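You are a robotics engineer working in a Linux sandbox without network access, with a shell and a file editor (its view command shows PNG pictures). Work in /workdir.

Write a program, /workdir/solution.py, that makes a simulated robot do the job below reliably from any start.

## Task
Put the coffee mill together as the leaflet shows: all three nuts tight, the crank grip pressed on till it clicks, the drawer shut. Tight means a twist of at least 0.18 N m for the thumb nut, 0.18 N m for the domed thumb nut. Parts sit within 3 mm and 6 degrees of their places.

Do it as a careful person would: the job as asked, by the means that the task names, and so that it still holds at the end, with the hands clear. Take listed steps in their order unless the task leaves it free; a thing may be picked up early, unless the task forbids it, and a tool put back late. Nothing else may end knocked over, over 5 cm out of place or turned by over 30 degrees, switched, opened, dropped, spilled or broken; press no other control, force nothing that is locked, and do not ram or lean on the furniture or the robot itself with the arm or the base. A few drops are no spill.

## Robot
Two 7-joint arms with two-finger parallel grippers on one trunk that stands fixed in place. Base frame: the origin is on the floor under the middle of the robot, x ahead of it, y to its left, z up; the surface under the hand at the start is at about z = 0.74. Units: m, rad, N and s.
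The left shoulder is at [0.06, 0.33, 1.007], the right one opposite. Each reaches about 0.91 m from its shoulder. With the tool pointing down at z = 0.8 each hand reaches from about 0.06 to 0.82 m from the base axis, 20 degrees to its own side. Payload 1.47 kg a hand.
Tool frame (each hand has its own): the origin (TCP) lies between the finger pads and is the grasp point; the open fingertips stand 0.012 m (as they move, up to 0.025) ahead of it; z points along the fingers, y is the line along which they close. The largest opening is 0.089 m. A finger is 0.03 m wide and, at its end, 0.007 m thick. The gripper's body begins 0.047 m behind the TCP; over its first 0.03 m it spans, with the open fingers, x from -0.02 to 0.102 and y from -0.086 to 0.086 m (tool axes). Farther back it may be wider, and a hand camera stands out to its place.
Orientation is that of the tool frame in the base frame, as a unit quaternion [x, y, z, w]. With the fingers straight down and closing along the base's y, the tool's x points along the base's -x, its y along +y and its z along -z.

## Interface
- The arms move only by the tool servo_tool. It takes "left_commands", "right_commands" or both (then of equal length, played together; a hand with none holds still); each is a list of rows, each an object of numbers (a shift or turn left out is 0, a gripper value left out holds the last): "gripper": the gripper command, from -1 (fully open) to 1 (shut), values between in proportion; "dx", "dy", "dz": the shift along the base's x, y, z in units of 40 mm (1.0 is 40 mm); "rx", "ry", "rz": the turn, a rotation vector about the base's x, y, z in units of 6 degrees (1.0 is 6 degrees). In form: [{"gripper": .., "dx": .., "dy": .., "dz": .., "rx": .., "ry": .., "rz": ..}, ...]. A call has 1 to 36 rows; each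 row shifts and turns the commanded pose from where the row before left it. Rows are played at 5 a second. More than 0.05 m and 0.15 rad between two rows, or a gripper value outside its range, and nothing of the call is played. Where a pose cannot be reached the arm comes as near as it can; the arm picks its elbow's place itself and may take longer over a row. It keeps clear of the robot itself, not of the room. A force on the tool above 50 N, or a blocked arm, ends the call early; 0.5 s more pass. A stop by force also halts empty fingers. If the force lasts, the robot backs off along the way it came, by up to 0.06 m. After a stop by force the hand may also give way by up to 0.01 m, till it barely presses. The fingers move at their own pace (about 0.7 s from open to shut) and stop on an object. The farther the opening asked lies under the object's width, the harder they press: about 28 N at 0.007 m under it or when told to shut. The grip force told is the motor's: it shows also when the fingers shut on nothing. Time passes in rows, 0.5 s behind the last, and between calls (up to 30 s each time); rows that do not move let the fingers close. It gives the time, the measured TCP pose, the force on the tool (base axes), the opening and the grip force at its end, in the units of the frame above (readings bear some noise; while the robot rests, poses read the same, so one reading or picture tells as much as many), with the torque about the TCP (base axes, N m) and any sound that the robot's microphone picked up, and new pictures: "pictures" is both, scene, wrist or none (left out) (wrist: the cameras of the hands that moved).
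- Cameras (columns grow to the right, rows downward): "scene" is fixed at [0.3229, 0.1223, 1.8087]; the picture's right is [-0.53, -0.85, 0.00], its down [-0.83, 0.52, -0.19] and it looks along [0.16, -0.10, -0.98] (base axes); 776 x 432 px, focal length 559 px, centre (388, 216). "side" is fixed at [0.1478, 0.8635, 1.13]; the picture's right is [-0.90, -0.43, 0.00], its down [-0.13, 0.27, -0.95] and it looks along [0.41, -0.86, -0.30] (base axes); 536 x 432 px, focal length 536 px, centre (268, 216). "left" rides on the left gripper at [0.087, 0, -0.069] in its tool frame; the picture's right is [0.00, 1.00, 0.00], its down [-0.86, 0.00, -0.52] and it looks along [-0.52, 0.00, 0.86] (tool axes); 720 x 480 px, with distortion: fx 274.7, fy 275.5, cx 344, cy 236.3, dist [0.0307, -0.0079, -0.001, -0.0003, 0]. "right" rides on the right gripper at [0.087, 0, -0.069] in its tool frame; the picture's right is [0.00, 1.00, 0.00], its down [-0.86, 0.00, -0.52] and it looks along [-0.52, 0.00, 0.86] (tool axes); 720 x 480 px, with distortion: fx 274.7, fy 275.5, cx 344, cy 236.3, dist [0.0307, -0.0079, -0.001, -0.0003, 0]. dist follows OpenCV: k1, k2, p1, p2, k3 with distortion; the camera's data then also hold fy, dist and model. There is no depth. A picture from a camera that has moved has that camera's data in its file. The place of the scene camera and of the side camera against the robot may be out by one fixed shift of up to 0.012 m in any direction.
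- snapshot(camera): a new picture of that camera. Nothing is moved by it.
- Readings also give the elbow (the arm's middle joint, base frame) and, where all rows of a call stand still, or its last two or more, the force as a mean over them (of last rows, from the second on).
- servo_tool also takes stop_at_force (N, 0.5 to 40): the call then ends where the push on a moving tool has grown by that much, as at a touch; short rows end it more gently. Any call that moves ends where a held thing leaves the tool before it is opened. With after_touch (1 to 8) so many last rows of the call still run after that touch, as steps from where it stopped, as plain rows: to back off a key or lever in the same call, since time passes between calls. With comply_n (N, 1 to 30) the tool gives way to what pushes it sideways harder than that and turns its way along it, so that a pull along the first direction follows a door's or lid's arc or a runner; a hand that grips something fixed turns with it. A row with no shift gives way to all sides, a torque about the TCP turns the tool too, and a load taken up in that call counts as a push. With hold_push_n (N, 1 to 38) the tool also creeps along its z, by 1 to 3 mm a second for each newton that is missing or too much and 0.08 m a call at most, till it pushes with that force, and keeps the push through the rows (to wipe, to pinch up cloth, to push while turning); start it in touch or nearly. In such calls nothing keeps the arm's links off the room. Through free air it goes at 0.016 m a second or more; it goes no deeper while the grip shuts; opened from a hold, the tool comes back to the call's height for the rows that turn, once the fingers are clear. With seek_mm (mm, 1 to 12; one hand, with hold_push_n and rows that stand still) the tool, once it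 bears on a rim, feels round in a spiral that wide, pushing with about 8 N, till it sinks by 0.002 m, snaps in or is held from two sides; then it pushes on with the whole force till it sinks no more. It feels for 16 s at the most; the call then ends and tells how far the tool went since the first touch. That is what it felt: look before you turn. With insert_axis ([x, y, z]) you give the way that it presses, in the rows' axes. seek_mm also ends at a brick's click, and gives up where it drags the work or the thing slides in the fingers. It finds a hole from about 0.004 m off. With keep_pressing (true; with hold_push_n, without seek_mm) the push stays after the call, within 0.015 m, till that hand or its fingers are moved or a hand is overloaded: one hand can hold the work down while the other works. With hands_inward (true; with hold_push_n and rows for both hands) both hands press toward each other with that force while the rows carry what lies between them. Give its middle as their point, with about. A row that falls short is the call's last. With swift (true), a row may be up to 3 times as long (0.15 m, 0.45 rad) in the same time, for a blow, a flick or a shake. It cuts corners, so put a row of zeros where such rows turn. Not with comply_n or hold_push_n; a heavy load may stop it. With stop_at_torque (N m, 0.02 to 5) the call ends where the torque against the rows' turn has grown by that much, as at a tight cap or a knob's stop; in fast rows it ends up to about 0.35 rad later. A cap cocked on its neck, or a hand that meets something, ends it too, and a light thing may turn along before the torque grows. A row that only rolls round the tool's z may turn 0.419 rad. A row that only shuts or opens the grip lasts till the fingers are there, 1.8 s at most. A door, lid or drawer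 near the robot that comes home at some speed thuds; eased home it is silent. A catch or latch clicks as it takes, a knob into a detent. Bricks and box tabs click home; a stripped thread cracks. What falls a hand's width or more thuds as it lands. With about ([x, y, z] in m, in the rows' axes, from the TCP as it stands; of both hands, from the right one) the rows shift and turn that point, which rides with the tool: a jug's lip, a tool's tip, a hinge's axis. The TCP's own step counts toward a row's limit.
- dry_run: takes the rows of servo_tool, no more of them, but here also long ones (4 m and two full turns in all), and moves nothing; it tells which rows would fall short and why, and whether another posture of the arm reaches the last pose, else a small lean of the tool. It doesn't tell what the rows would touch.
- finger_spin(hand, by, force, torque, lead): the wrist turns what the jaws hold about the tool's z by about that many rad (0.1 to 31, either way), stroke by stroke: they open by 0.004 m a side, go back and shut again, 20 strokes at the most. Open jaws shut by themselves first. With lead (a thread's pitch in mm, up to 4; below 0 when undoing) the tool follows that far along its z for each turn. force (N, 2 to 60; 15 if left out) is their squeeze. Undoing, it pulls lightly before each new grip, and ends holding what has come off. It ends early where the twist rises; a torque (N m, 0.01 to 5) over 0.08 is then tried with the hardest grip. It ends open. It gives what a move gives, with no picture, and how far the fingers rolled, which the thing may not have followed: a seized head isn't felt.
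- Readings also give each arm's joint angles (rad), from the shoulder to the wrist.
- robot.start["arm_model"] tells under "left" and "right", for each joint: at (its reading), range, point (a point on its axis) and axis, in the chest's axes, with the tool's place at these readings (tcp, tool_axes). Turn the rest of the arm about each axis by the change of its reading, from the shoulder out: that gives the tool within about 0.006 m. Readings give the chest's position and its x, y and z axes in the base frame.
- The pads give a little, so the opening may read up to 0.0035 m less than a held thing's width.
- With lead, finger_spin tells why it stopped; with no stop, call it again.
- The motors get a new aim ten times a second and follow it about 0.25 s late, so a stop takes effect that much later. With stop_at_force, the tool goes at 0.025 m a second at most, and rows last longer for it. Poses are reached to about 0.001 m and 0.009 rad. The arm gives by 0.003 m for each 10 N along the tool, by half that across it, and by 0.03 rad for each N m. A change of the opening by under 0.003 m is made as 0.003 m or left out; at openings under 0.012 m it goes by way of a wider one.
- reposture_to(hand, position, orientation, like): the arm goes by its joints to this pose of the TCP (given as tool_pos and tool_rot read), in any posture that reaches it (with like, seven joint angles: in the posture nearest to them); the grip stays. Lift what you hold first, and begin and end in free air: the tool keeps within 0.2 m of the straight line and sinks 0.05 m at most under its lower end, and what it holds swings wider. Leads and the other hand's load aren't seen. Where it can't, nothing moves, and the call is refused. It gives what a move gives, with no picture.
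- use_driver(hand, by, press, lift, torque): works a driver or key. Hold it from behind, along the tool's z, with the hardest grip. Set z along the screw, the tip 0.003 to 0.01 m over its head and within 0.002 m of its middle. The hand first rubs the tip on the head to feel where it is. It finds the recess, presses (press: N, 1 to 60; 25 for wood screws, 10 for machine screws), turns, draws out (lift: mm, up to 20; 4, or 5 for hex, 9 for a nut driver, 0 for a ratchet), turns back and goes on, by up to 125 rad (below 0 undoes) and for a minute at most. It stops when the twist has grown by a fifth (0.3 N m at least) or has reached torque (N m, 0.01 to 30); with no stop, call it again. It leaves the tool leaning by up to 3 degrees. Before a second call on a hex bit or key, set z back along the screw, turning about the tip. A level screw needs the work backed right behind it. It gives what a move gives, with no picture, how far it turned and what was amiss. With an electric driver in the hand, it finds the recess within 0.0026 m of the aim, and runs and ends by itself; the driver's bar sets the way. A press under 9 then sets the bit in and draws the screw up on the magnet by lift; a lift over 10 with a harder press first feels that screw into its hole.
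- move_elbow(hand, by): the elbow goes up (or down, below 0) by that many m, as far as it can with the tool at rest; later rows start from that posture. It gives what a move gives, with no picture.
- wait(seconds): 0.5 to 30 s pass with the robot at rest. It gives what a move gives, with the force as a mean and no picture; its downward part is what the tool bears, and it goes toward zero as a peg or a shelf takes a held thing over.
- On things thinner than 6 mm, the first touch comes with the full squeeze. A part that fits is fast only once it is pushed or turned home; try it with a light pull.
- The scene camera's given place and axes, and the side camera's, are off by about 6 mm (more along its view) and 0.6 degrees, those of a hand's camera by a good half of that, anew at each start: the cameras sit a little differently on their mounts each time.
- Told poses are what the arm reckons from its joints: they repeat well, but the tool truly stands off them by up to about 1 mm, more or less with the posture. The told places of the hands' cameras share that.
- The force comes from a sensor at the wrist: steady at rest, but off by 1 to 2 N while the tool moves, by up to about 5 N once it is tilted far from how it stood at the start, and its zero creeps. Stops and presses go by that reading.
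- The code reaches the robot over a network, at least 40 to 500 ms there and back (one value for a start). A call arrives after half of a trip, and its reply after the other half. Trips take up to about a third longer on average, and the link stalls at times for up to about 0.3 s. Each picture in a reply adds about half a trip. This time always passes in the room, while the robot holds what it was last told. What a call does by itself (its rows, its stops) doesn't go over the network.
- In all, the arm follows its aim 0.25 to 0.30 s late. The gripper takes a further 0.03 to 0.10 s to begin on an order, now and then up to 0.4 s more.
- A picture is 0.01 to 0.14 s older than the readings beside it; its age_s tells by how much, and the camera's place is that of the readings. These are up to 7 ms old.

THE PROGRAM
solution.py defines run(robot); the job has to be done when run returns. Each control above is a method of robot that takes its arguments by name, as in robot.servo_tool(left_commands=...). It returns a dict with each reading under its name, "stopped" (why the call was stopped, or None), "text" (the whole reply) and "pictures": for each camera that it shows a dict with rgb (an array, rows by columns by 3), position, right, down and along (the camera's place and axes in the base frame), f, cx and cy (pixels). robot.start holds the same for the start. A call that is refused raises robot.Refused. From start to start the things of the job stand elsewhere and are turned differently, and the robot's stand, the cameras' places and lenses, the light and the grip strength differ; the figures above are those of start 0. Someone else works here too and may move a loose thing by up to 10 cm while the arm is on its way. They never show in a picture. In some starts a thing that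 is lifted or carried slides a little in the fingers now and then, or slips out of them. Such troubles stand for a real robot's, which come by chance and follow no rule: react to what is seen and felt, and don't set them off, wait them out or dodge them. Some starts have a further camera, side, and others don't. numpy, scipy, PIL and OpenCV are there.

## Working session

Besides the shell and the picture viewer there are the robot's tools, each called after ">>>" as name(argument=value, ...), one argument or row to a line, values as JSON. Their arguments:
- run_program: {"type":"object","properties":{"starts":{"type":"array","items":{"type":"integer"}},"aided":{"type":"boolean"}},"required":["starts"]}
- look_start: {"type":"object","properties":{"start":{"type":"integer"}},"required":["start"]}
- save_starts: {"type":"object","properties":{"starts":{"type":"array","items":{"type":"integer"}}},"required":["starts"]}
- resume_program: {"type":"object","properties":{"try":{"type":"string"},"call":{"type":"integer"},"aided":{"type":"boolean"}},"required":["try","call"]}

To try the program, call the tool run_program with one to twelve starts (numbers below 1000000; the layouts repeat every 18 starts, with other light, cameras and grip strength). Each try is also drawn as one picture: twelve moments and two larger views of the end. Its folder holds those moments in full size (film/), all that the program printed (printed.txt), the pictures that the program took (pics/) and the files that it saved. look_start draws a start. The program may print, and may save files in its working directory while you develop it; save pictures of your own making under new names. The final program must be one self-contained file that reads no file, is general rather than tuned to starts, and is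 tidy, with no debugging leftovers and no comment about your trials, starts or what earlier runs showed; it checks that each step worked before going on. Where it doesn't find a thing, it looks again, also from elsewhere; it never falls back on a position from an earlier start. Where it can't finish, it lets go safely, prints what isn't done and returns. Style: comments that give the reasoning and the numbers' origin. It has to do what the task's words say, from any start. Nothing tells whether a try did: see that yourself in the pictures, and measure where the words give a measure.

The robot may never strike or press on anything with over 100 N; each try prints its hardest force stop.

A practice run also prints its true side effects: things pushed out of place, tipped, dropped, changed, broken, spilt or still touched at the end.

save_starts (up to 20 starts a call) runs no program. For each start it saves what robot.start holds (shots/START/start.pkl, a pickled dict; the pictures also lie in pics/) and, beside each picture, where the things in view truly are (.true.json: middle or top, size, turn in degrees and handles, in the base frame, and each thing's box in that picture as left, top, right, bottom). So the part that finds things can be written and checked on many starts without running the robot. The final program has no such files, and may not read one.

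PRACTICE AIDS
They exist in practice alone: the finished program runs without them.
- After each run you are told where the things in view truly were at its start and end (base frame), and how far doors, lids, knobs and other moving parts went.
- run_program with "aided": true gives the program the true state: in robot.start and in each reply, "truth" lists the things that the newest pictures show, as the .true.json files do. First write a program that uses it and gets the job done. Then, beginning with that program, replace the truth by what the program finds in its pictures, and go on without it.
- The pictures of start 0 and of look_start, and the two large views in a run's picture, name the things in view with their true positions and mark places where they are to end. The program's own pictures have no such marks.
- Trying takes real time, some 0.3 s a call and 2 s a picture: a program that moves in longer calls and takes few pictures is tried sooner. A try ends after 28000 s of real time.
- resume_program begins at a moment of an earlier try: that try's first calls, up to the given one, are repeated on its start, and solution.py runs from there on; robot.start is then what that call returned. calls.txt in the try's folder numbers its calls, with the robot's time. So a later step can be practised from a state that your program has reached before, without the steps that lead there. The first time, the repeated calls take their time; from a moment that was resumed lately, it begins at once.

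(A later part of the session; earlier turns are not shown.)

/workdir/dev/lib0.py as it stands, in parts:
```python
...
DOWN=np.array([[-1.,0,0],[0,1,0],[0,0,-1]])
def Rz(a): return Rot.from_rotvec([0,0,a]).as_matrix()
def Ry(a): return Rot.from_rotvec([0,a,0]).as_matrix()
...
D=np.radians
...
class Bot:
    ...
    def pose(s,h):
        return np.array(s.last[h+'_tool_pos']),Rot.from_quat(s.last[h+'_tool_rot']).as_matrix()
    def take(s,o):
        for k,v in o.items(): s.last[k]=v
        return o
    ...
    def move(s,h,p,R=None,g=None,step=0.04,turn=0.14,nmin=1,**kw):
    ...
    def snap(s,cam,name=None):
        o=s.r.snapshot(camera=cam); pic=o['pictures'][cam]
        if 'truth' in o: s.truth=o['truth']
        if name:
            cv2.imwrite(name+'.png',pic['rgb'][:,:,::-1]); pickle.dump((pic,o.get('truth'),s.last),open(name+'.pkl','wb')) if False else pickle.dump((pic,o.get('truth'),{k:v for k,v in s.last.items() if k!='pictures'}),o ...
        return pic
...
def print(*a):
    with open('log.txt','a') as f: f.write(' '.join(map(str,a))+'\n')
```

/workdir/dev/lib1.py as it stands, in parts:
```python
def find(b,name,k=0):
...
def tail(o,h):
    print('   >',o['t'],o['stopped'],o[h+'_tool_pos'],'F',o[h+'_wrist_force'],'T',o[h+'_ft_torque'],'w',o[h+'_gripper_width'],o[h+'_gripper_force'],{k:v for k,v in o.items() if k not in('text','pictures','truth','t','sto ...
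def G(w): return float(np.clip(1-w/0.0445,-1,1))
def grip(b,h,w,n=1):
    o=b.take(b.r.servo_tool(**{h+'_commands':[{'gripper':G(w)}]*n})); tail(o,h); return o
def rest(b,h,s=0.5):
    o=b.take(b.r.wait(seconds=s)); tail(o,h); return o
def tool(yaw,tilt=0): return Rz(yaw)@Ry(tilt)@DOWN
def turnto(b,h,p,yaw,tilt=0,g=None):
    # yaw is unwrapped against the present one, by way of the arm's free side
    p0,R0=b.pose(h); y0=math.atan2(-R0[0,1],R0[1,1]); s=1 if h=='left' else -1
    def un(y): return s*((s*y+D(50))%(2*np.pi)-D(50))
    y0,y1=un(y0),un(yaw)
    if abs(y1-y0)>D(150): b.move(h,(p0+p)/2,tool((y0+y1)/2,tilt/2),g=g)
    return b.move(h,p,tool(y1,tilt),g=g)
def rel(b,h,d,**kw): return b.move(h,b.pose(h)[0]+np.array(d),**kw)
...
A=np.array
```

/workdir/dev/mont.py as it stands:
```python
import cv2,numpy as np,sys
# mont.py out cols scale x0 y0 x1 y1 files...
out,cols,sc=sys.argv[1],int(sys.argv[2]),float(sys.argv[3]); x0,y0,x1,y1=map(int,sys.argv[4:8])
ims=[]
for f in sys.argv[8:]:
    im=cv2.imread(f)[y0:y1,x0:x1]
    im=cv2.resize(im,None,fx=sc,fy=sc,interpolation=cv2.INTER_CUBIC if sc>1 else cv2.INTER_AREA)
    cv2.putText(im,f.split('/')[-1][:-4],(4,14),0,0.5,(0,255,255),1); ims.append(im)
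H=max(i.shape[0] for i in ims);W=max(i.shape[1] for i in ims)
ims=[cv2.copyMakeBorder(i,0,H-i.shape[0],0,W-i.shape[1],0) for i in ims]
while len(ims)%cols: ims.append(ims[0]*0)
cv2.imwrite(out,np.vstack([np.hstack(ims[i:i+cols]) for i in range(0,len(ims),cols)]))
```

View /workdir/view/m.png

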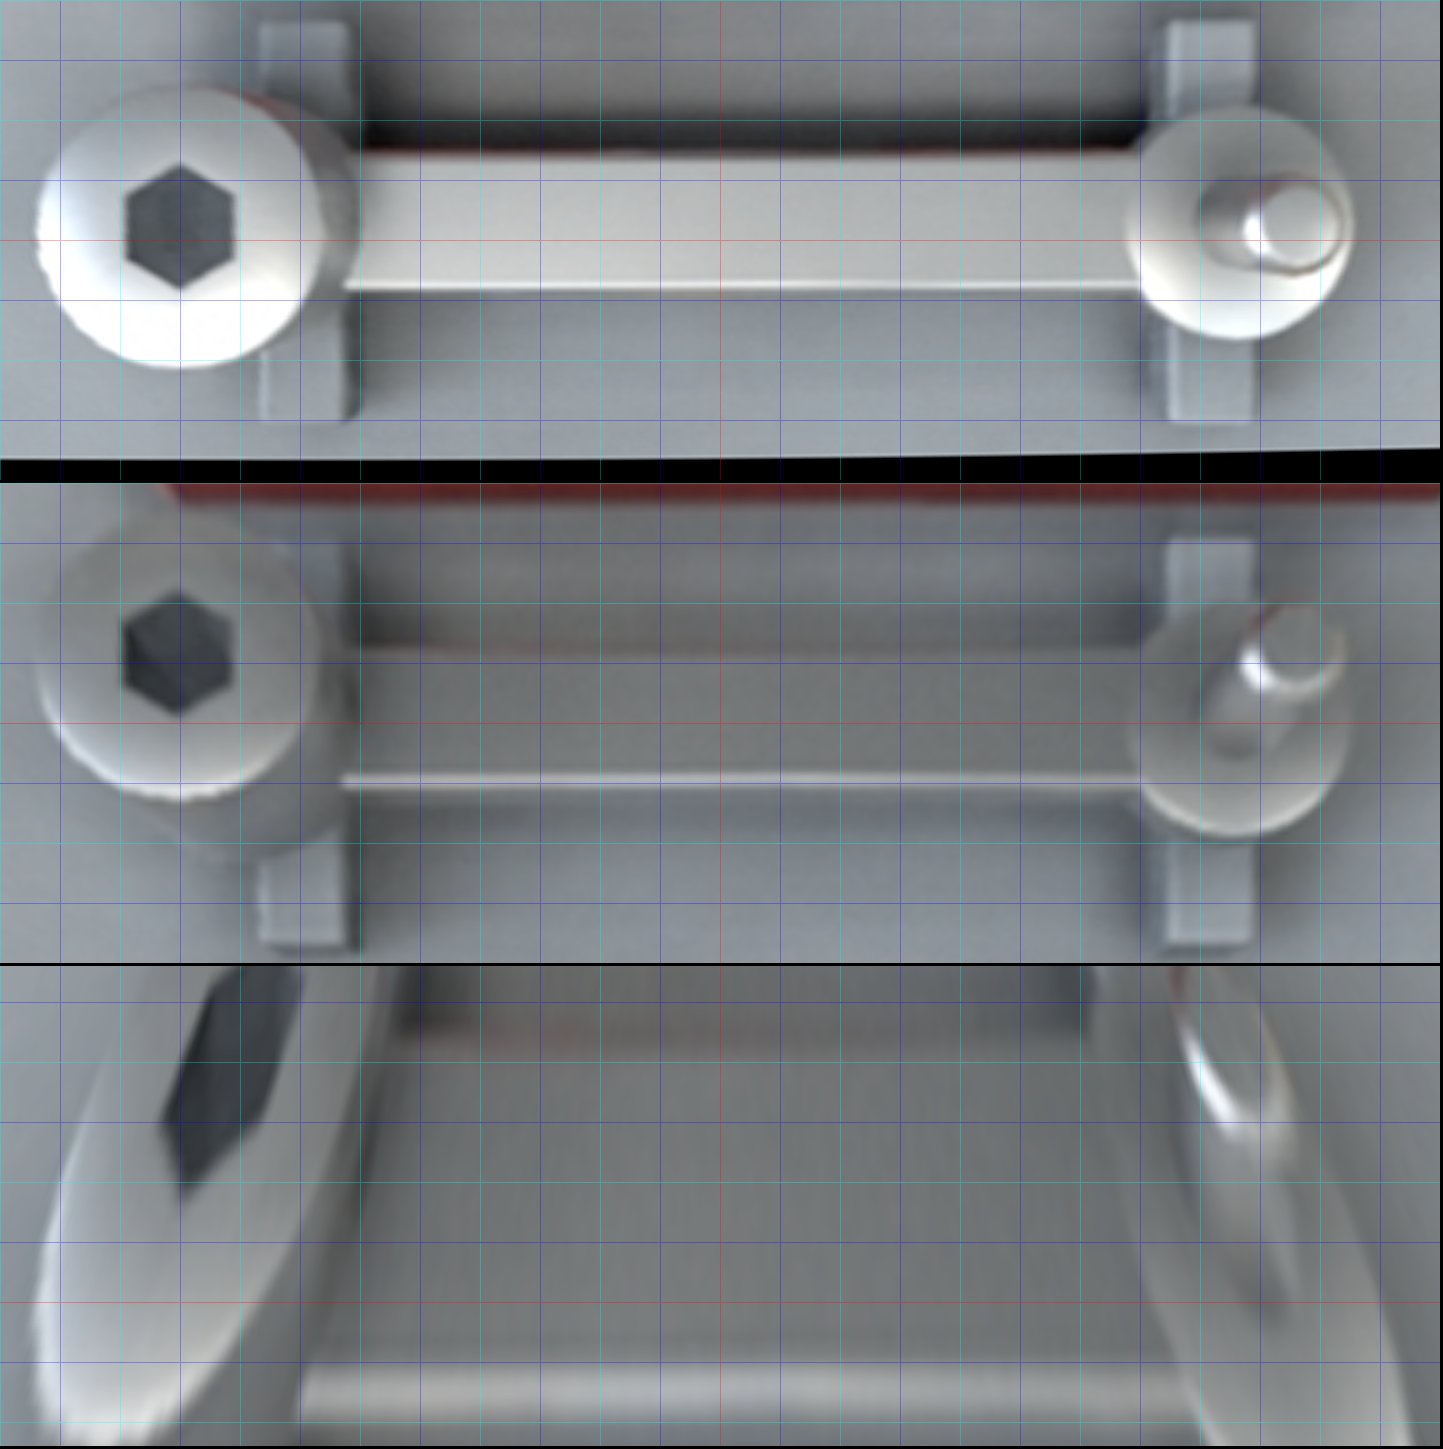

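```bash
cd /workdir/dev; cat > e2.py <<'E'
def run(robot):
    b=Bot(robot); h='left'
    grip(b,h,0.034); rel(b,h,[0,0,0.12])
    c,_=find(b,'burr spindle')
    for h,name,w,z,yaw in (('left','white bush',0.034,0.775,D(90)),('right','thrust washer',0.054,0.7735,D(-45))):
        s,a=find(b,name)
        turnto(b,h,A([s[0],s[1],0.98]),yaw,g=G(w))
        b.move(h,A([s[0],s[1],0.79]));
        b.move(h,A([s[0],s[1],z]),stop_at_force=4); grip(b,h,0); b.snap(h,h+'2')
        b.move(h,A([s[0],s[1],0.99])); rest(b,h)
        b.move(h,A([c[0],c[1],0.99])); b.move(h,A([c[0],c[1],0.96])); b.snap(h,h+'4')
        b.move(h,A([c[0],c[1],0.89]),stop_at_force=4); rest(b,h); b.snap(h,h+'5'); find(b,name)
        grip(b,h,w); rel(b,h,[0,0,0.1]); find(b,name)
        turnto(b,h,A([0.42,0.35 if h=='left' else -0.2,1.0]),yaw)
    h='right'
    s,a=find(b,'crank'); s=s-0.042*A([np.cos(a),np.sin(a),0])
    # the arm points to the camera's side
    yaw=a+D(180)
    turnto(b,h,A([s[0],s[1],0.98]),yaw,g=G(0.036))
    b.move(h,A([s[0],s[1],0.80])); b.snap(h,'c1')
    b.move(h,A([s[0],s[1],0.783]),stop_at_force=4); grip(b,h,0); b.snap(h,'c2')
    b.move(h,A([s[0],s[1],0.99])); rest(b,h); find(b,'crank'); _,sa=find(b,'burr spindle')
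    yaw=sa+D(30)-D(120)
    turnto(b,h,A([c[0],c[1],0.99]),yaw); b.move(h,A([c[0],c[1],0.96])); b.snap(h,'c3')
    b.move(h,A([c[0],c[1],0.91]),stop_at_force=4); rest(b,h); b.snap(h,'c4'); find(b,'crank')
E
cat lib0.py lib1.py e2.py > ../solution.py
```

```text
(no output)
```

>>> resume_program(
  try="014_start3",
  call=184,
  aided=true,
)

```text
start 3: the program ran to its end; ended at 309 s after 61 calls; force stops 0; side effects: cm crank is still touched; picture: runs/015_start3/film.png
truly, at the start (base frame, m): coffee mill body middle [0.604, 0.097, 0.791], turned 167.0 degrees; burr spindle middle [0.464, -0.033, 0.808], turned -80.0 degrees; ring burr middle [0.577, -0.044, 0.76], turned 65.0 degrees; red hopper middle [0.541, -0.295, 0.772], turned -96.0 degrees; white bush middle [0.5, 0.443, 0.754], turned 64.0 degrees; thrust washer middle [0.575, -0.168, 0.752], turned -96.0 degrees; crank middle [0.454, -0.279, 0.764], turned -96.0 degrees; grounds drawer middle [0.625, 0.41, 0.772], turned -70.0 degrees; thumb nut middle [0.507, 0.385, 0.756], turned -12.0 degrees; thumb nut middle [0.575, 0.282, 0.756], turned -13.0 degrees; domed thumb nut middle [0.508, -0.16, 0.759], turned -100.0 degrees; crank grip middle [0.446, -0.192, 0.765], turned -10.0 degrees; grey drying board middle [0.522, -0.203, 0.748], turned -96.0 degrees
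truly, at the end (base frame, m): coffee mill body middle [0.532, 0.12, 0.791], turned 179.0 degrees; burr spindle middle [0.532, 0.12, 0.864], turned -61.0 degrees; ring burr middle [0.532, 0.12, 0.824], turned 64.0 degrees; red hopper middle [0.531, 0.12, 0.85], turned 179.0 degrees; white bush middle [0.532, 0.12, 0.88], turned 65.0 degrees; thrust washer middle [0.532, 0.12, 0.89], turned -96.0 degrees; crank middle [0.569, 0.141, 0.92], turned 30.0 degrees; grounds drawer middle [0.625, 0.41, 0.772], turned -70.0 degrees; thumb nut middle [0.585, 0.171, 0.839], turned -31.0 degrees; thumb nut middle [0.575, 0.282, 0.756], turned -13.0 degrees; domed thumb nut middle [0.508, -0.16, 0.759], turned -100.0 degrees; crank grip middle [0.446, -0.192, 0.765], turned -10.0 degrees; grey drying board middle [0.566, 0.366, 0.744], turned -79.0 degrees; coffee mill leaflet middle [0.842, 0.028, 0.873], turned -97.0 degrees; grey drying board middle [0.522, -0.203, 0.748], turned -96.0 degrees
```

```bash
cd /workdir; cat > dev/lg.sh <<'E'
d=$(ls -d /workdir/runs/* | tail -1); cat $d/log.txt | grep -v '^left_\|^right_\|^chest' | sed 's/{"left joints.*//; s/{"right joints.*//;s/chest axes.*//; s/; the commanded pose.*//' | grep -v "${1:-xxxx}" | cut -c1-220; tail -1 $d/calls.txt; tail -5 $d/printed.txt
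E
sh dev/lg.sh ' to .*0\.9[6-9] '; d=$(ls -d runs/* | tail -1); python dev/mont.py view/m.png 3 0.6 0 0 720 480 $d/{left2,left4,left5,right2,right5,c1,c2,c3,c4}.png
```

```text
   > 239.3 None [0.5853, 0.1727, 0.8597] F [-0.3, 0.1, 0.0] T [-0.02, -0.05, -0.01] w 0.0336 0.1 
left to [0.5853 0.1727 0.9797] err [-0.4 -0.1 -0.4] [-0.  -0.2  0.1] F [0.2, 0.5, 0.1] T [-0.06, 0.01, 0.01] w 0.0336 t 240.4
truth burr spindle [0.532, 0.12, 0.864] -63.0 0 [0.804, 0.924]
truth white bush [0.5, 0.443, 0.754] 64.0 0 [0.748, 0.76]
left to [0.5424 0.3078 0.9796] err [-0.4 -0.4 -0.2] [ 0.1 -0.1 -0.3] F [-0.7, 0.2, 0.1] T [-0.03, -0.09, 0.0] w 0.0336 t 243.4
left to [0.5   0.443 0.79 ] err [-0.4  0.1 -0.3] [0.  0.2 0.2] F [-0.6, 0.1, 0.0] T [-0.02, -0.09, 0.0] w 0.0336 t 247.7
left to [0.5   0.443 0.775] err [-0.1  0.6  0.8] [ 0.  -0.2 -0. ] F [-0.2, 0.3, -0.2] T [-0.03, -0.05, 0.0] w 0.0336 t 248.8
   > 249.8 None [0.4996, 0.4426, 0.7757] F [-0.2, 0.4, -0.2] T [-0.06, -0.04, 0.0] w 0.0183 27.9 
   > 252.7 None [0.5004, 0.4429, 0.9901] F [-0.1, 0.1, 0.4] T [-0.03, -0.02, 0.0] w 0.0183 27.9 {}
stopped stopped in row 2 (left hand): the force on the tool changed by as much as was asked
left to [0.532 0.12  0.89 ] err [-0.1  0.  10.9] [ 0.  -0.2 -0. ] F [-0.5, 0.3, 0.5] T [-0.03, -0.04, 0.0] w 0.0183 t 259.5
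   > 260.5 None [0.5319, 0.1199, 0.9009] F [-0.4, 0.3, 0.2] T [-0.04, -0.03, 0.01] w 0.0183 28.3 {}
truth white bush [0.533, 0.12, 0.88] 65.0 0 [0.874, 0.886]
   > 261.7 None [0.5328, 0.1192, 0.9009] F [-0.4, 0.2, 0.4] T [-0.03, -0.06, 0.0] w 0.0344 0.0 
left to [0.5328 0.1192 1.0009] err [-0.6  0.7  0.1] [ 0.  -0.2 -0. ] F [-0.1, 0.1, -0.1] T [-0.02, -0.03, 0.0] w 0.0344 t 262.9
truth white bush [0.532, 0.12, 0.88] 65.0 0 [0.874, 0.886]
left to [0.42 0.35 1.  ] err [-0.5  0.5 -0.4] [-0.2  0.  -0.3] F [-0.2, -0.1, 0.6] T [0.02, -0.01, 0.0] w 0.0344 t 264.9
truth thrust washer [0.575, -0.168, 0.752] -96.0 0 [0.748, 0.756]
right to [ 0.575 -0.168  0.79 ] err [-0.7  0.3  0.6] [ 0.1 -0.1 -0.1] F [0.4, 0.4, -0.4] T [-0.07, 0.05, 0.0] w 0.054 t 268.3
right to [ 0.575  -0.168   0.7735] err [ 0.3 -0.7  0. ] [0.  0.1 0.1] F [0.1, 0.5, 0.0] T [-0.07, 0.0, -0.01] w 0.054 t 269.5
   > 271.2 None [0.5753, -0.1686, 0.7736] F [0.0, 0.0, 0.3] T [-0.02, -0.01, -0.01] w 0.0379 28.0 
   > 274.1 None [0.5745, -0.1682, 0.9902] F [0.1, 0.2, -0.9] T [-0.04, 0.0, -0.01] w 0.0379 28.5 {}
stopped stopped in row 2 (right hand): the force on the tool changed by as much as was asked
right to [0.532 0.12  0.89 ] err [ 0.3  0.  21.3] [0. 0. 0.] F [0.1, 0.0, 0.5] T [0.0, 0.04, 0.0] w 0.0379 t 280.5
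   > 281.6 None [0.5324, 0.1199, 0.9113] F [-0.2, 0.2, -0.2] T [0.01, 0.01, 0.0] w 0.0379 28.0 {}
truth thrust washer [0.532, 0.12, 0.89] -96.0 0 [0.886, 0.894]
   > 282.7 None [0.5324, 0.1198, 0.9113] F [0.4, -0.4, 0.0] T [0.05, 0.05, 0.0] w 0.0545 0.1 
right to [0.5324 0.1198 1.0113] err [-0.9  0.6 -0.6] [ 0.1 -0.1 -0. ] F [0.1, 0.4, -0.5] T [-0.05, 0.01, -0.01] w 0.0545 t 283.9
truth thrust washer [0.532, 0.12, 0.89] -96.0 0 [0.886, 0.894]
right to [ 0.42 -0.2   1.  ] err [ 0.1 -0.2 -0.2] [ 0.1 -0.   0.1] F [0.2, 0.1, 0.1] T [-0.02, 0.02, -0.01] w 0.0545 t 286.4
truth crank [0.454, -0.279, 0.764] -96.0 0 [0.755, 0.774]
right to [ 0.4392 -0.2187  0.9899] err [ 1.   0.6 -0.2] [ 0.3  0.2 -0.1] F [-0.2, 0.5, 0.0] T [-0.09, -0.05, -0.01] w 0.0364 t 290.0
right to [ 0.4584 -0.2372  0.8   ] err [ 0.2 -1.2  0.5] [-0.1  0.3 -0. ] F [0.4, 0.6, 0.2] T [-0.1, 0.04, -0.01] w 0.0364 t 295.2
right to [ 0.4584 -0.2372  0.783 ] err [-0.7  0.3 -0.2] [0.  0.  0.2] F [0.2, 0.2, -0.2] T [-0.04, 0.02, -0.01] w 0.0364 t 296.6
   > 297.5 None [0.4575, -0.237, 0.7829] F [-0.8, 0.2, 0.7] T [-0.03, -0.05, -0.01] w 0.022 28.8 
   > 300.4 None [0.4587, -0.2367, 0.99] F [-0.1, -0.1, -1.5] T [0.02, -0.03, -0.01] w 0.022 27.7 {}
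truth crank [0.455, -0.279, 0.972] -95.0 0 [0.962, 0.981]
truth burr spindle [0.532, 0.12, 0.864] -61.0 0 [0.804, 0.923]
stopped stopped in row 2 (right hand): the force on the tool changed by as much as was asked
right to [0.532 0.12  0.91 ] err [ 0.1  0.6 28.3] [-0.   0.1  0. ] F [-0.3, -0.2, -0.3] T [-0.05, -0.01, -0.01] w 0.022 t 307.4
   > 308.5 None [0.5321, 0.1206, 0.9383] F [-0.3, -0.4, -0.2] T [0.0, -0.01, -0.01] w 0.022 27.9 {}
truth crank [0.569, 0.141, 0.92] 30.0 0 [0.91, 0.93]
245 308.6 s snapshot
```

View /workdir/view/m.png

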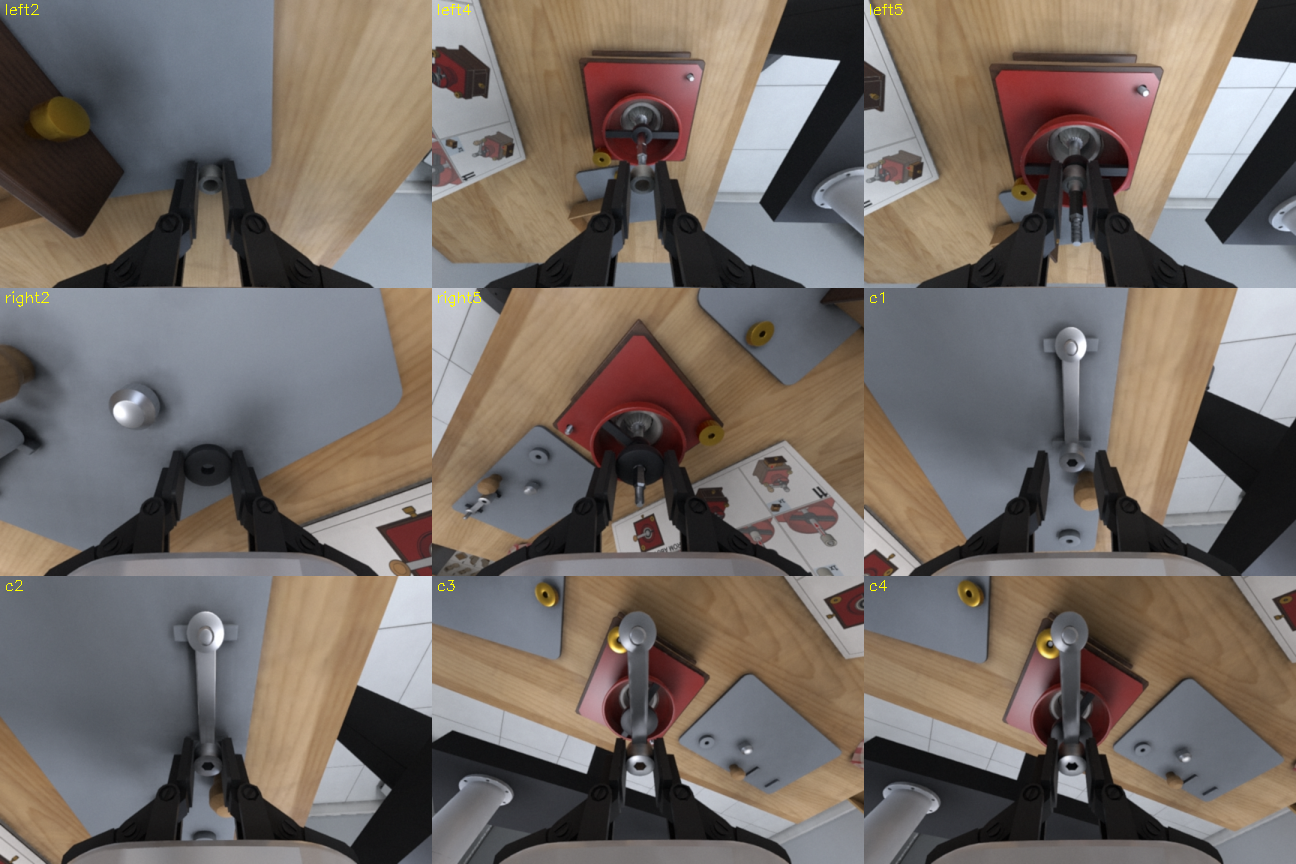

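```bash
cd /workdir/dev; cat >> lib1.py <<'E'
def rows(n,ang,g=None,dz=0):
    r={'rz':ang/n/D(6),'dz':dz/n/0.04}
    if g is not None: r['gripper']=g
    return [dict(r) for _ in range(n)]
def serv(b,h,r,**kw):
    o=b.take(b.r.servo_tool(**{h+'_commands':r},**kw)); tail(o,h); return o
def yaws(b,*names):
    b.snap('scene'); print([(t['name'],t['centre'],t['yaw'],t['tilt']) for t in b.truth if t['name'] in names])
E
cat > e2.py <<'E'
def run(robot):
    b=Bot(robot); h='right'
    for k in range(5):
        serv(b,h,rows(10,-D(12)),hold_push_n=3); yaws(b,'crank','burr spindle')
        if b.pose(h)[0][2]<0.935: break
    rel(b,h,[0,0,-0.02],stop_at_force=5); yaws(b,'crank','burr spindle')
    # how hard does the spindle turn?
    serv(b,h,rows(5,-D(10)));serv(b,h,rows(5,D(20))); yaws(b,'crank','burr spindle')
    grip(b,h,0.036); rel(b,h,[0,0,0.08]); c,_=find(b,'burr spindle')
    s,a=find(b,'domed thumb nut'); yaw=D(-60); w=0.04
    turnto(b,h,A([s[0],s[1],1.0]),yaw,g=G(w))
    b.move(h,A([s[0],s[1],0.79]));
    b.move(h,A([s[0],s[1],0.778]),stop_at_force=4); grip(b,h,0); b.snap(h,'d2')
    b.move(h,A([s[0],s[1],1.0]))
    b.move(h,A([c[0],c[1],1.0])); b.move(h,A([c[0],c[1],0.965])); b.snap(h,'d4')
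    b.move(h,A([c[0],c[1],0.93]),stop_at_force=4); rest(b,h); b.snap(h,'d5'); find(b,'domed thumb nut')
    grip(b,h,0.034); find(b,'domed thumb nut'); S=D(120)
    for k in range(4):
        serv(b,h,[{'gripper':G(0.018)}]+rows(5,-S,dz=-0.0003)); yaws(b,'crank','domed thumb nut')
        serv(b,h,[{'gripper':G(0.034)}]+rows(5,S))
E
cat lib0.py lib1.py e2.py > ../solution.py
```

```text
(no output)
```

>>> resume_program(
  try="015_start3",
  call=245,
  aided=true,
)

```text
start 3: the program ran to its end; ended at 358 s after 42 calls; force stops 0; side effects: none; picture: runs/016_start3/film.png
truly, at the start (base frame, m): coffee mill body middle [0.604, 0.097, 0.791], turned 167.0 degrees; burr spindle middle [0.464, -0.033, 0.808], turned -80.0 degrees; ring burr middle [0.577, -0.044, 0.76], turned 65.0 degrees; red hopper middle [0.541, -0.295, 0.772], turned -96.0 degrees; white bush middle [0.5, 0.443, 0.754], turned 64.0 degrees; thrust washer middle [0.575, -0.168, 0.752], turned -96.0 degrees; crank middle [0.454, -0.279, 0.764], turned -96.0 degrees; grounds drawer middle [0.625, 0.41, 0.772], turned -70.0 degrees; thumb nut middle [0.507, 0.385, 0.756], turned -12.0 degrees; thumb nut middle [0.575, 0.282, 0.756], turned -13.0 degrees; domed thumb nut middle [0.508, -0.16, 0.759], turned -100.0 degrees; crank grip middle [0.446, -0.192, 0.765], turned -10.0 degrees; grey drying board middle [0.522, -0.203, 0.748], turned -96.0 degrees
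truly, at the end (base frame, m): coffee mill body middle [0.532, 0.12, 0.791], turned 179.0 degrees; burr spindle middle [0.531, 0.12, 0.864], turned 65.0 degrees; ring burr middle [0.532, 0.12, 0.824], turned 64.0 degrees; red hopper middle [0.531, 0.12, 0.85], turned 179.0 degrees; white bush middle [0.532, 0.12, 0.88], turned 64.0 degrees; thrust washer middle [0.531, 0.12, 0.89], turned -99.0 degrees; crank middle [0.507, 0.155, 0.902], turned 125.0 degrees; grounds drawer middle [0.625, 0.41, 0.772], turned -70.0 degrees; thumb nut middle [0.585, 0.171, 0.839], turned -31.0 degrees; thumb nut middle [0.575, 0.282, 0.756], turned -13.0 degrees; domed thumb nut middle [0.531, 0.12, 0.928], turned 138.0 degrees; crank grip middle [0.446, -0.192, 0.765], turned -10.0 degrees; grey drying board middle [0.566, 0.366, 0.744], turned -79.0 degrees; coffee mill leaflet middle [0.842, 0.028, 0.873], turned -97.0 degrees; grey drying board middle [0.522, -0.203, 0.748], turned -96.0 degrees
```

```bash
cd /workdir; sh dev/lg.sh
```

```text
   > 311.3 None [0.5319, 0.1205, 0.9383] F [-0.2, -0.2, 2.1] T [-0.08, 0.03, 0.0] w 0.022 28.1 
[('burr spindle', [0.532, 0.12, 0.864], -61.0, 0), ('crank', [0.572, 0.133, 0.92], 18.0, 0)]
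   > 313.9 None [0.532, 0.1203, 0.9364] F [0.1, 0.5, -1.3] T [-0.11, 0.03, -0.01] w 0.022 27.6 
[('burr spindle', [0.532, 0.12, 0.864], -61.0, 0), ('crank', [0.574, 0.125, 0.917], 6.0, 1)]
   > 316.6 None [0.5319, 0.1211, 0.922] F [-0.3, -0.3, 1.4] T [-0.08, -0.03, -0.01] w 0.022 28.0 
[('burr spindle', [0.532, 0.12, 0.864], -61.0, 0), ('crank', [0.574, 0.116, 0.903], -6.0, 0)]
stopped stopped in row 1 (right hand): the force on the tool changed by as much as was asked
right to [0.5319 0.1211 0.902 ] err [ 0.  -0.4 19.9] [-0.1  0.  -0.1] F [-0.2, -0.3, 0.5] T [-0.02, 0.02, -0.01] w 0.022 t 317.7
[('burr spindle', [0.532, 0.12, 0.864], -61.0, 0), ('crank', [0.574, 0.116, 0.903], -6.0, 0)]
   > 319.4 None [0.5318, 0.1206, 0.9219] F [-0.4, -0.3, -0.1] T [0.01, -0.06, -0.01] w 0.022 27.7 
   > 320.9 None [0.5319, 0.1206, 0.922] F [0.5, -0.3, -0.2] T [0.01, -0.01, -0.02] w 0.022 28.1 
[('burr spindle', [0.532, 0.12, 0.864], -63.0, 0), ('crank', [0.574, 0.123, 0.903], 4.0, 0)]
   > 322.0 None [0.5318, 0.1206, 0.922] F [0.0, -0.2, -0.2] T [0.02, -0.01, -0.01] w 0.0364 0.1 
right to [0.5318 0.1206 1.002 ] err [ 0.3  0.  -0.6] [ 0.1  0.  -0. ] F [0.1, 0.6, -0.9] T [-0.08, -0.02, -0.01] w 0.0364 t 323.0
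truth burr spindle [0.532, 0.12, 0.864] -63.0 0 [0.804, 0.924]
truth domed thumb nut [0.508, -0.16, 0.759] -100.0 0 [0.748, 0.77]
right to [ 0.508 -0.16   1.   ] err [-0.3 -0.2  0.4] [-0.  -0.3 -0. ] F [-0.3, -0.1, 0.0] T [0.0, -0.05, -0.01] w 0.0405 t 326.7
right to [ 0.508 -0.16   0.79 ] err [-0.1 -0.6  0.5] [-0.2  0.3 -0.3] F [-0.2, 0.5, 0.2] T [-0.08, -0.04, 0.0] w 0.0405 t 328.5
right to [ 0.508 -0.16   0.778] err [ 0.   0.4 -0.7] [0.  0.  0.2] F [0.0, 0.2, -0.1] T [-0.03, -0.01, -0.01] w 0.0405 t 329.6
   > 330.6 None [0.5077, -0.1597, 0.7772] F [0.1, 0.0, -0.1] T [-0.01, 0.02, -0.01] w 0.0244 28.1 
right to [ 0.508 -0.16   1.   ] err [-0.8  0.2 -1.2] [-0.   0.2 -0. ] F [0.0, 0.2, -1.3] T [-0.04, -0.01, -0.01] w 0.0244 t 332.4
right to [0.532 0.12  1.   ] err [0.9 0.9 0.1] [ 0.1 -0.1  0.2] F [-0.4, 0.2, -1.1] T [-0.04, -0.07, -0.01] w 0.0244 t 334.8
right to [0.532 0.12  0.965] err [-0.5 -0.1  1.7] [ 0.1 -0.1 -0.1] F [0.0, 0.5, -1.0] T [-0.08, -0.01, -0.01] w 0.0244 t 336.3
stopped stopped in row 1 (right hand): the force on the tool changed by as much as was asked
right to [0.532 0.12  0.93 ] err [ 0.   0.4 17.1] [0. 0. 0.] F [-0.5, 0.4, -0.3] T [0.04, -0.09, 0.01] w 0.0244 t 338.1
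   > 339.2 None [0.532, 0.1204, 0.9471] F [-0.5, 0.5, -0.2] T [0.01, -0.05, 0.0] w 0.0244 28.7 {}
truth domed thumb nut [0.532, 0.12, 0.929] -102.0 0 [0.918, 0.94]
   > 341.1 None [0.5321, 0.1201, 0.9461] F [-0.1, 0.3, -0.2] T [-0.05, -0.02, -0.01] w 0.0336 0.1 
truth domed thumb nut [0.532, 0.12, 0.929] -102.0 0 [0.918, 0.94]
   > 343.2 None [0.5316, 0.1197, 0.9459] F [-1.7, 0.5, -0.1] T [0.03, 0.07, 0.0] w 0.0244 16.8 
[('crank', [0.528, 0.078, 0.902], -95.0, 3), ('domed thumb nut', [0.532, 0.12, 0.929], 138.0, 0)]
   > 345.3 None [0.5323, 0.1192, 0.9453] F [-0.3, 0.1, -0.5] T [-0.02, -0.05, -0.01] w 0.0336 0.1 
   > 347.4 None [0.5318, 0.1196, 0.9451] F [-1.6, 0.6, 0.1] T [-0.02, 0.03, 0.01] w 0.0244 16.3 
[('crank', [0.49, 0.126, 0.902], 171.0, 2), ('domed thumb nut', [0.532, 0.12, 0.929], 18.0, 0)]
   > 349.8 None [0.5327, 0.1192, 0.9453] F [0.5, -0.1, -0.5] T [-0.01, 0.02, 0.0] w 0.0336 0.1 
   > 351.8 None [0.5307, 0.1197, 0.945] F [-2.6, 0.0, 0.7] T [-0.05, 0.0, 0.01] w 0.0244 16.2 
[('crank', [0.491, 0.131, 0.902], 164.0, 2), ('domed thumb nut', [0.532, 0.12, 0.929], -102.0, 0)]
   > 353.8 None [0.5311, 0.1203, 0.9445] F [-0.3, -0.2, -0.2] T [0.04, -0.05, -0.01] w 0.0336 0.1 
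   > 355.8 None [0.5309, 0.1198, 0.9445] F [-1.8, 0.3, -0.1] T [0.0, -0.03, 0.0] w 0.0244 16.4 
[('crank', [0.508, 0.154, 0.902], 125.0, 2), ('domed thumb nut', [0.532, 0.12, 0.928], 138.0, 0)]
   > 358.0 None [0.5321, 0.1194, 0.944] F [0.1, 0.0, -0.3] T [0.01, 0.01, -0.01] w 0.0336 0.1 
287 358.0 s servo_tool
```

```bash
cd /workdir/dev; grep -n '345\.[0-9] s' ../runs/016_start3/calls.txt; cat > e2.py <<'E'
def run(robot):
    b=Bot(robot); h='right'
    rel(b,h,[0,0,0.08]); c,_=find(b,'burr spindle'); s,a=find(b,'crank'); u=A([np.cos(a),np.sin(a),0])
    pin=A([c[0],c[1],0.897])+0.085*u
    b.move(h,pin+u*0.1+A([0,0,0.12]))
    th=D(70); R=Rz(a+np.pi)@Ry(-th)@DOWN; print(R)
    b.move(h,pin+u*0.1+A([0,0,0.12]),tool(a+np.pi))
    b.move(h,pin-R[:,2]*0.08,R,g=G(0.026)); b.snap(h,'h0')
    b.move(h,pin-R[:,2]*0.015,R,stop_at_force=4); b.snap(h,'h1')
    h='left'; S=D(120); d,_=find(b,'domed thumb nut')
    yaw=a+S/2
    turnto(b,h,A([c[0]-u[0]*0.05,c[1]-u[1]*0.05,1.02]),yaw,g=G(0.034)); b.move(h,A([c[0],c[1],1.0])); b.snap(h,'h2')
    b.move(h,A([c[0],c[1],0.947]),stop_at_force=4); b.snap(h,'h3'); b.snap('right','h4')
    for k in range(30):
        o=serv(b,h,[{'gripper':G(0.018)}]+rows(5,-S,dz=-0.0003),stop_at_torque=0.12)
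        if k%3==0: yaws(b,'crank','domed thumb nut','burr spindle','coffee mill body')
        if o['stopped']: break
        b.take(robot.servo_tool(left_commands=[{'gripper':G(0.034)}]+rows(5,S)))
    grip(b,h,0.034); serv(b,h,rows(3,D(40))); grip(b,h,0)
    for k in range(12):
        o=serv(b,h,rows(1,-D(2))); yaws(b,'crank','domed thumb nut','burr spindle','coffee mill body')
    grip(b,h,0.036); b.snap('right','h5'); b.snap('side','h6')
E
cat lib0.py lib1.py e2.py > ../solution.py
```

```text
278:278 345.3 s servo_tool
```

>>> resume_program(
  try="016_start3",
  call=278,
  aided=true,
)

```text
start 3: the program ran to its end; ended at 502 s after 116 calls; force stops 0; side effects: none; picture: runs/017_start3/film.png
truly, at the start (base frame, m): coffee mill body middle [0.604, 0.097, 0.791], turned 167.0 degrees; burr spindle middle [0.464, -0.033, 0.808], turned -80.0 degrees; ring burr middle [0.577, -0.044, 0.76], turned 65.0 degrees; red hopper middle [0.541, -0.295, 0.772], turned -96.0 degrees; white bush middle [0.5, 0.443, 0.754], turned 64.0 degrees; thrust washer middle [0.575, -0.168, 0.752], turned -96.0 degrees; crank middle [0.454, -0.279, 0.764], turned -96.0 degrees; grounds drawer middle [0.625, 0.41, 0.772], turned -70.0 degrees; thumb nut middle [0.507, 0.385, 0.756], turned -12.0 degrees; thumb nut middle [0.575, 0.282, 0.756], turned -13.0 degrees; domed thumb nut middle [0.508, -0.16, 0.759], turned -100.0 degrees; crank grip middle [0.446, -0.192, 0.765], turned -10.0 degrees; grey drying board middle [0.522, -0.203, 0.748], turned -96.0 degrees
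truly, at the end (base frame, m): coffee mill body middle [0.532, 0.12, 0.791], turned 179.0 degrees; burr spindle middle [0.531, 0.12, 0.864], turned 109.0 degrees; ring burr middle [0.532, 0.12, 0.824], turned 64.0 degrees; red hopper middle [0.531, 0.12, 0.85], turned 179.0 degrees; thrust washer middle [0.531, 0.12, 0.89], turned -120.0 degrees; crank middle [0.49, 0.128, 0.902], turned 169.0 degrees; grounds drawer middle [0.625, 0.41, 0.772], turned -70.0 degrees; thumb nut middle [0.585, 0.171, 0.839], turned -31.0 degrees; thumb nut middle [0.575, 0.282, 0.756], turned -13.0 degrees; domed thumb nut middle [0.531, 0.12, 0.926], turned -165.0 degrees; crank grip middle [0.446, -0.192, 0.765], turned -10.0 degrees; grey drying board middle [0.522, -0.203, 0.748], turned -96.0 degrees; grey drying board middle [0.566, 0.366, 0.744], turned -79.0 degrees; coffee mill leaflet middle [0.842, 0.028, 0.873], turned -97.0 degrees
```

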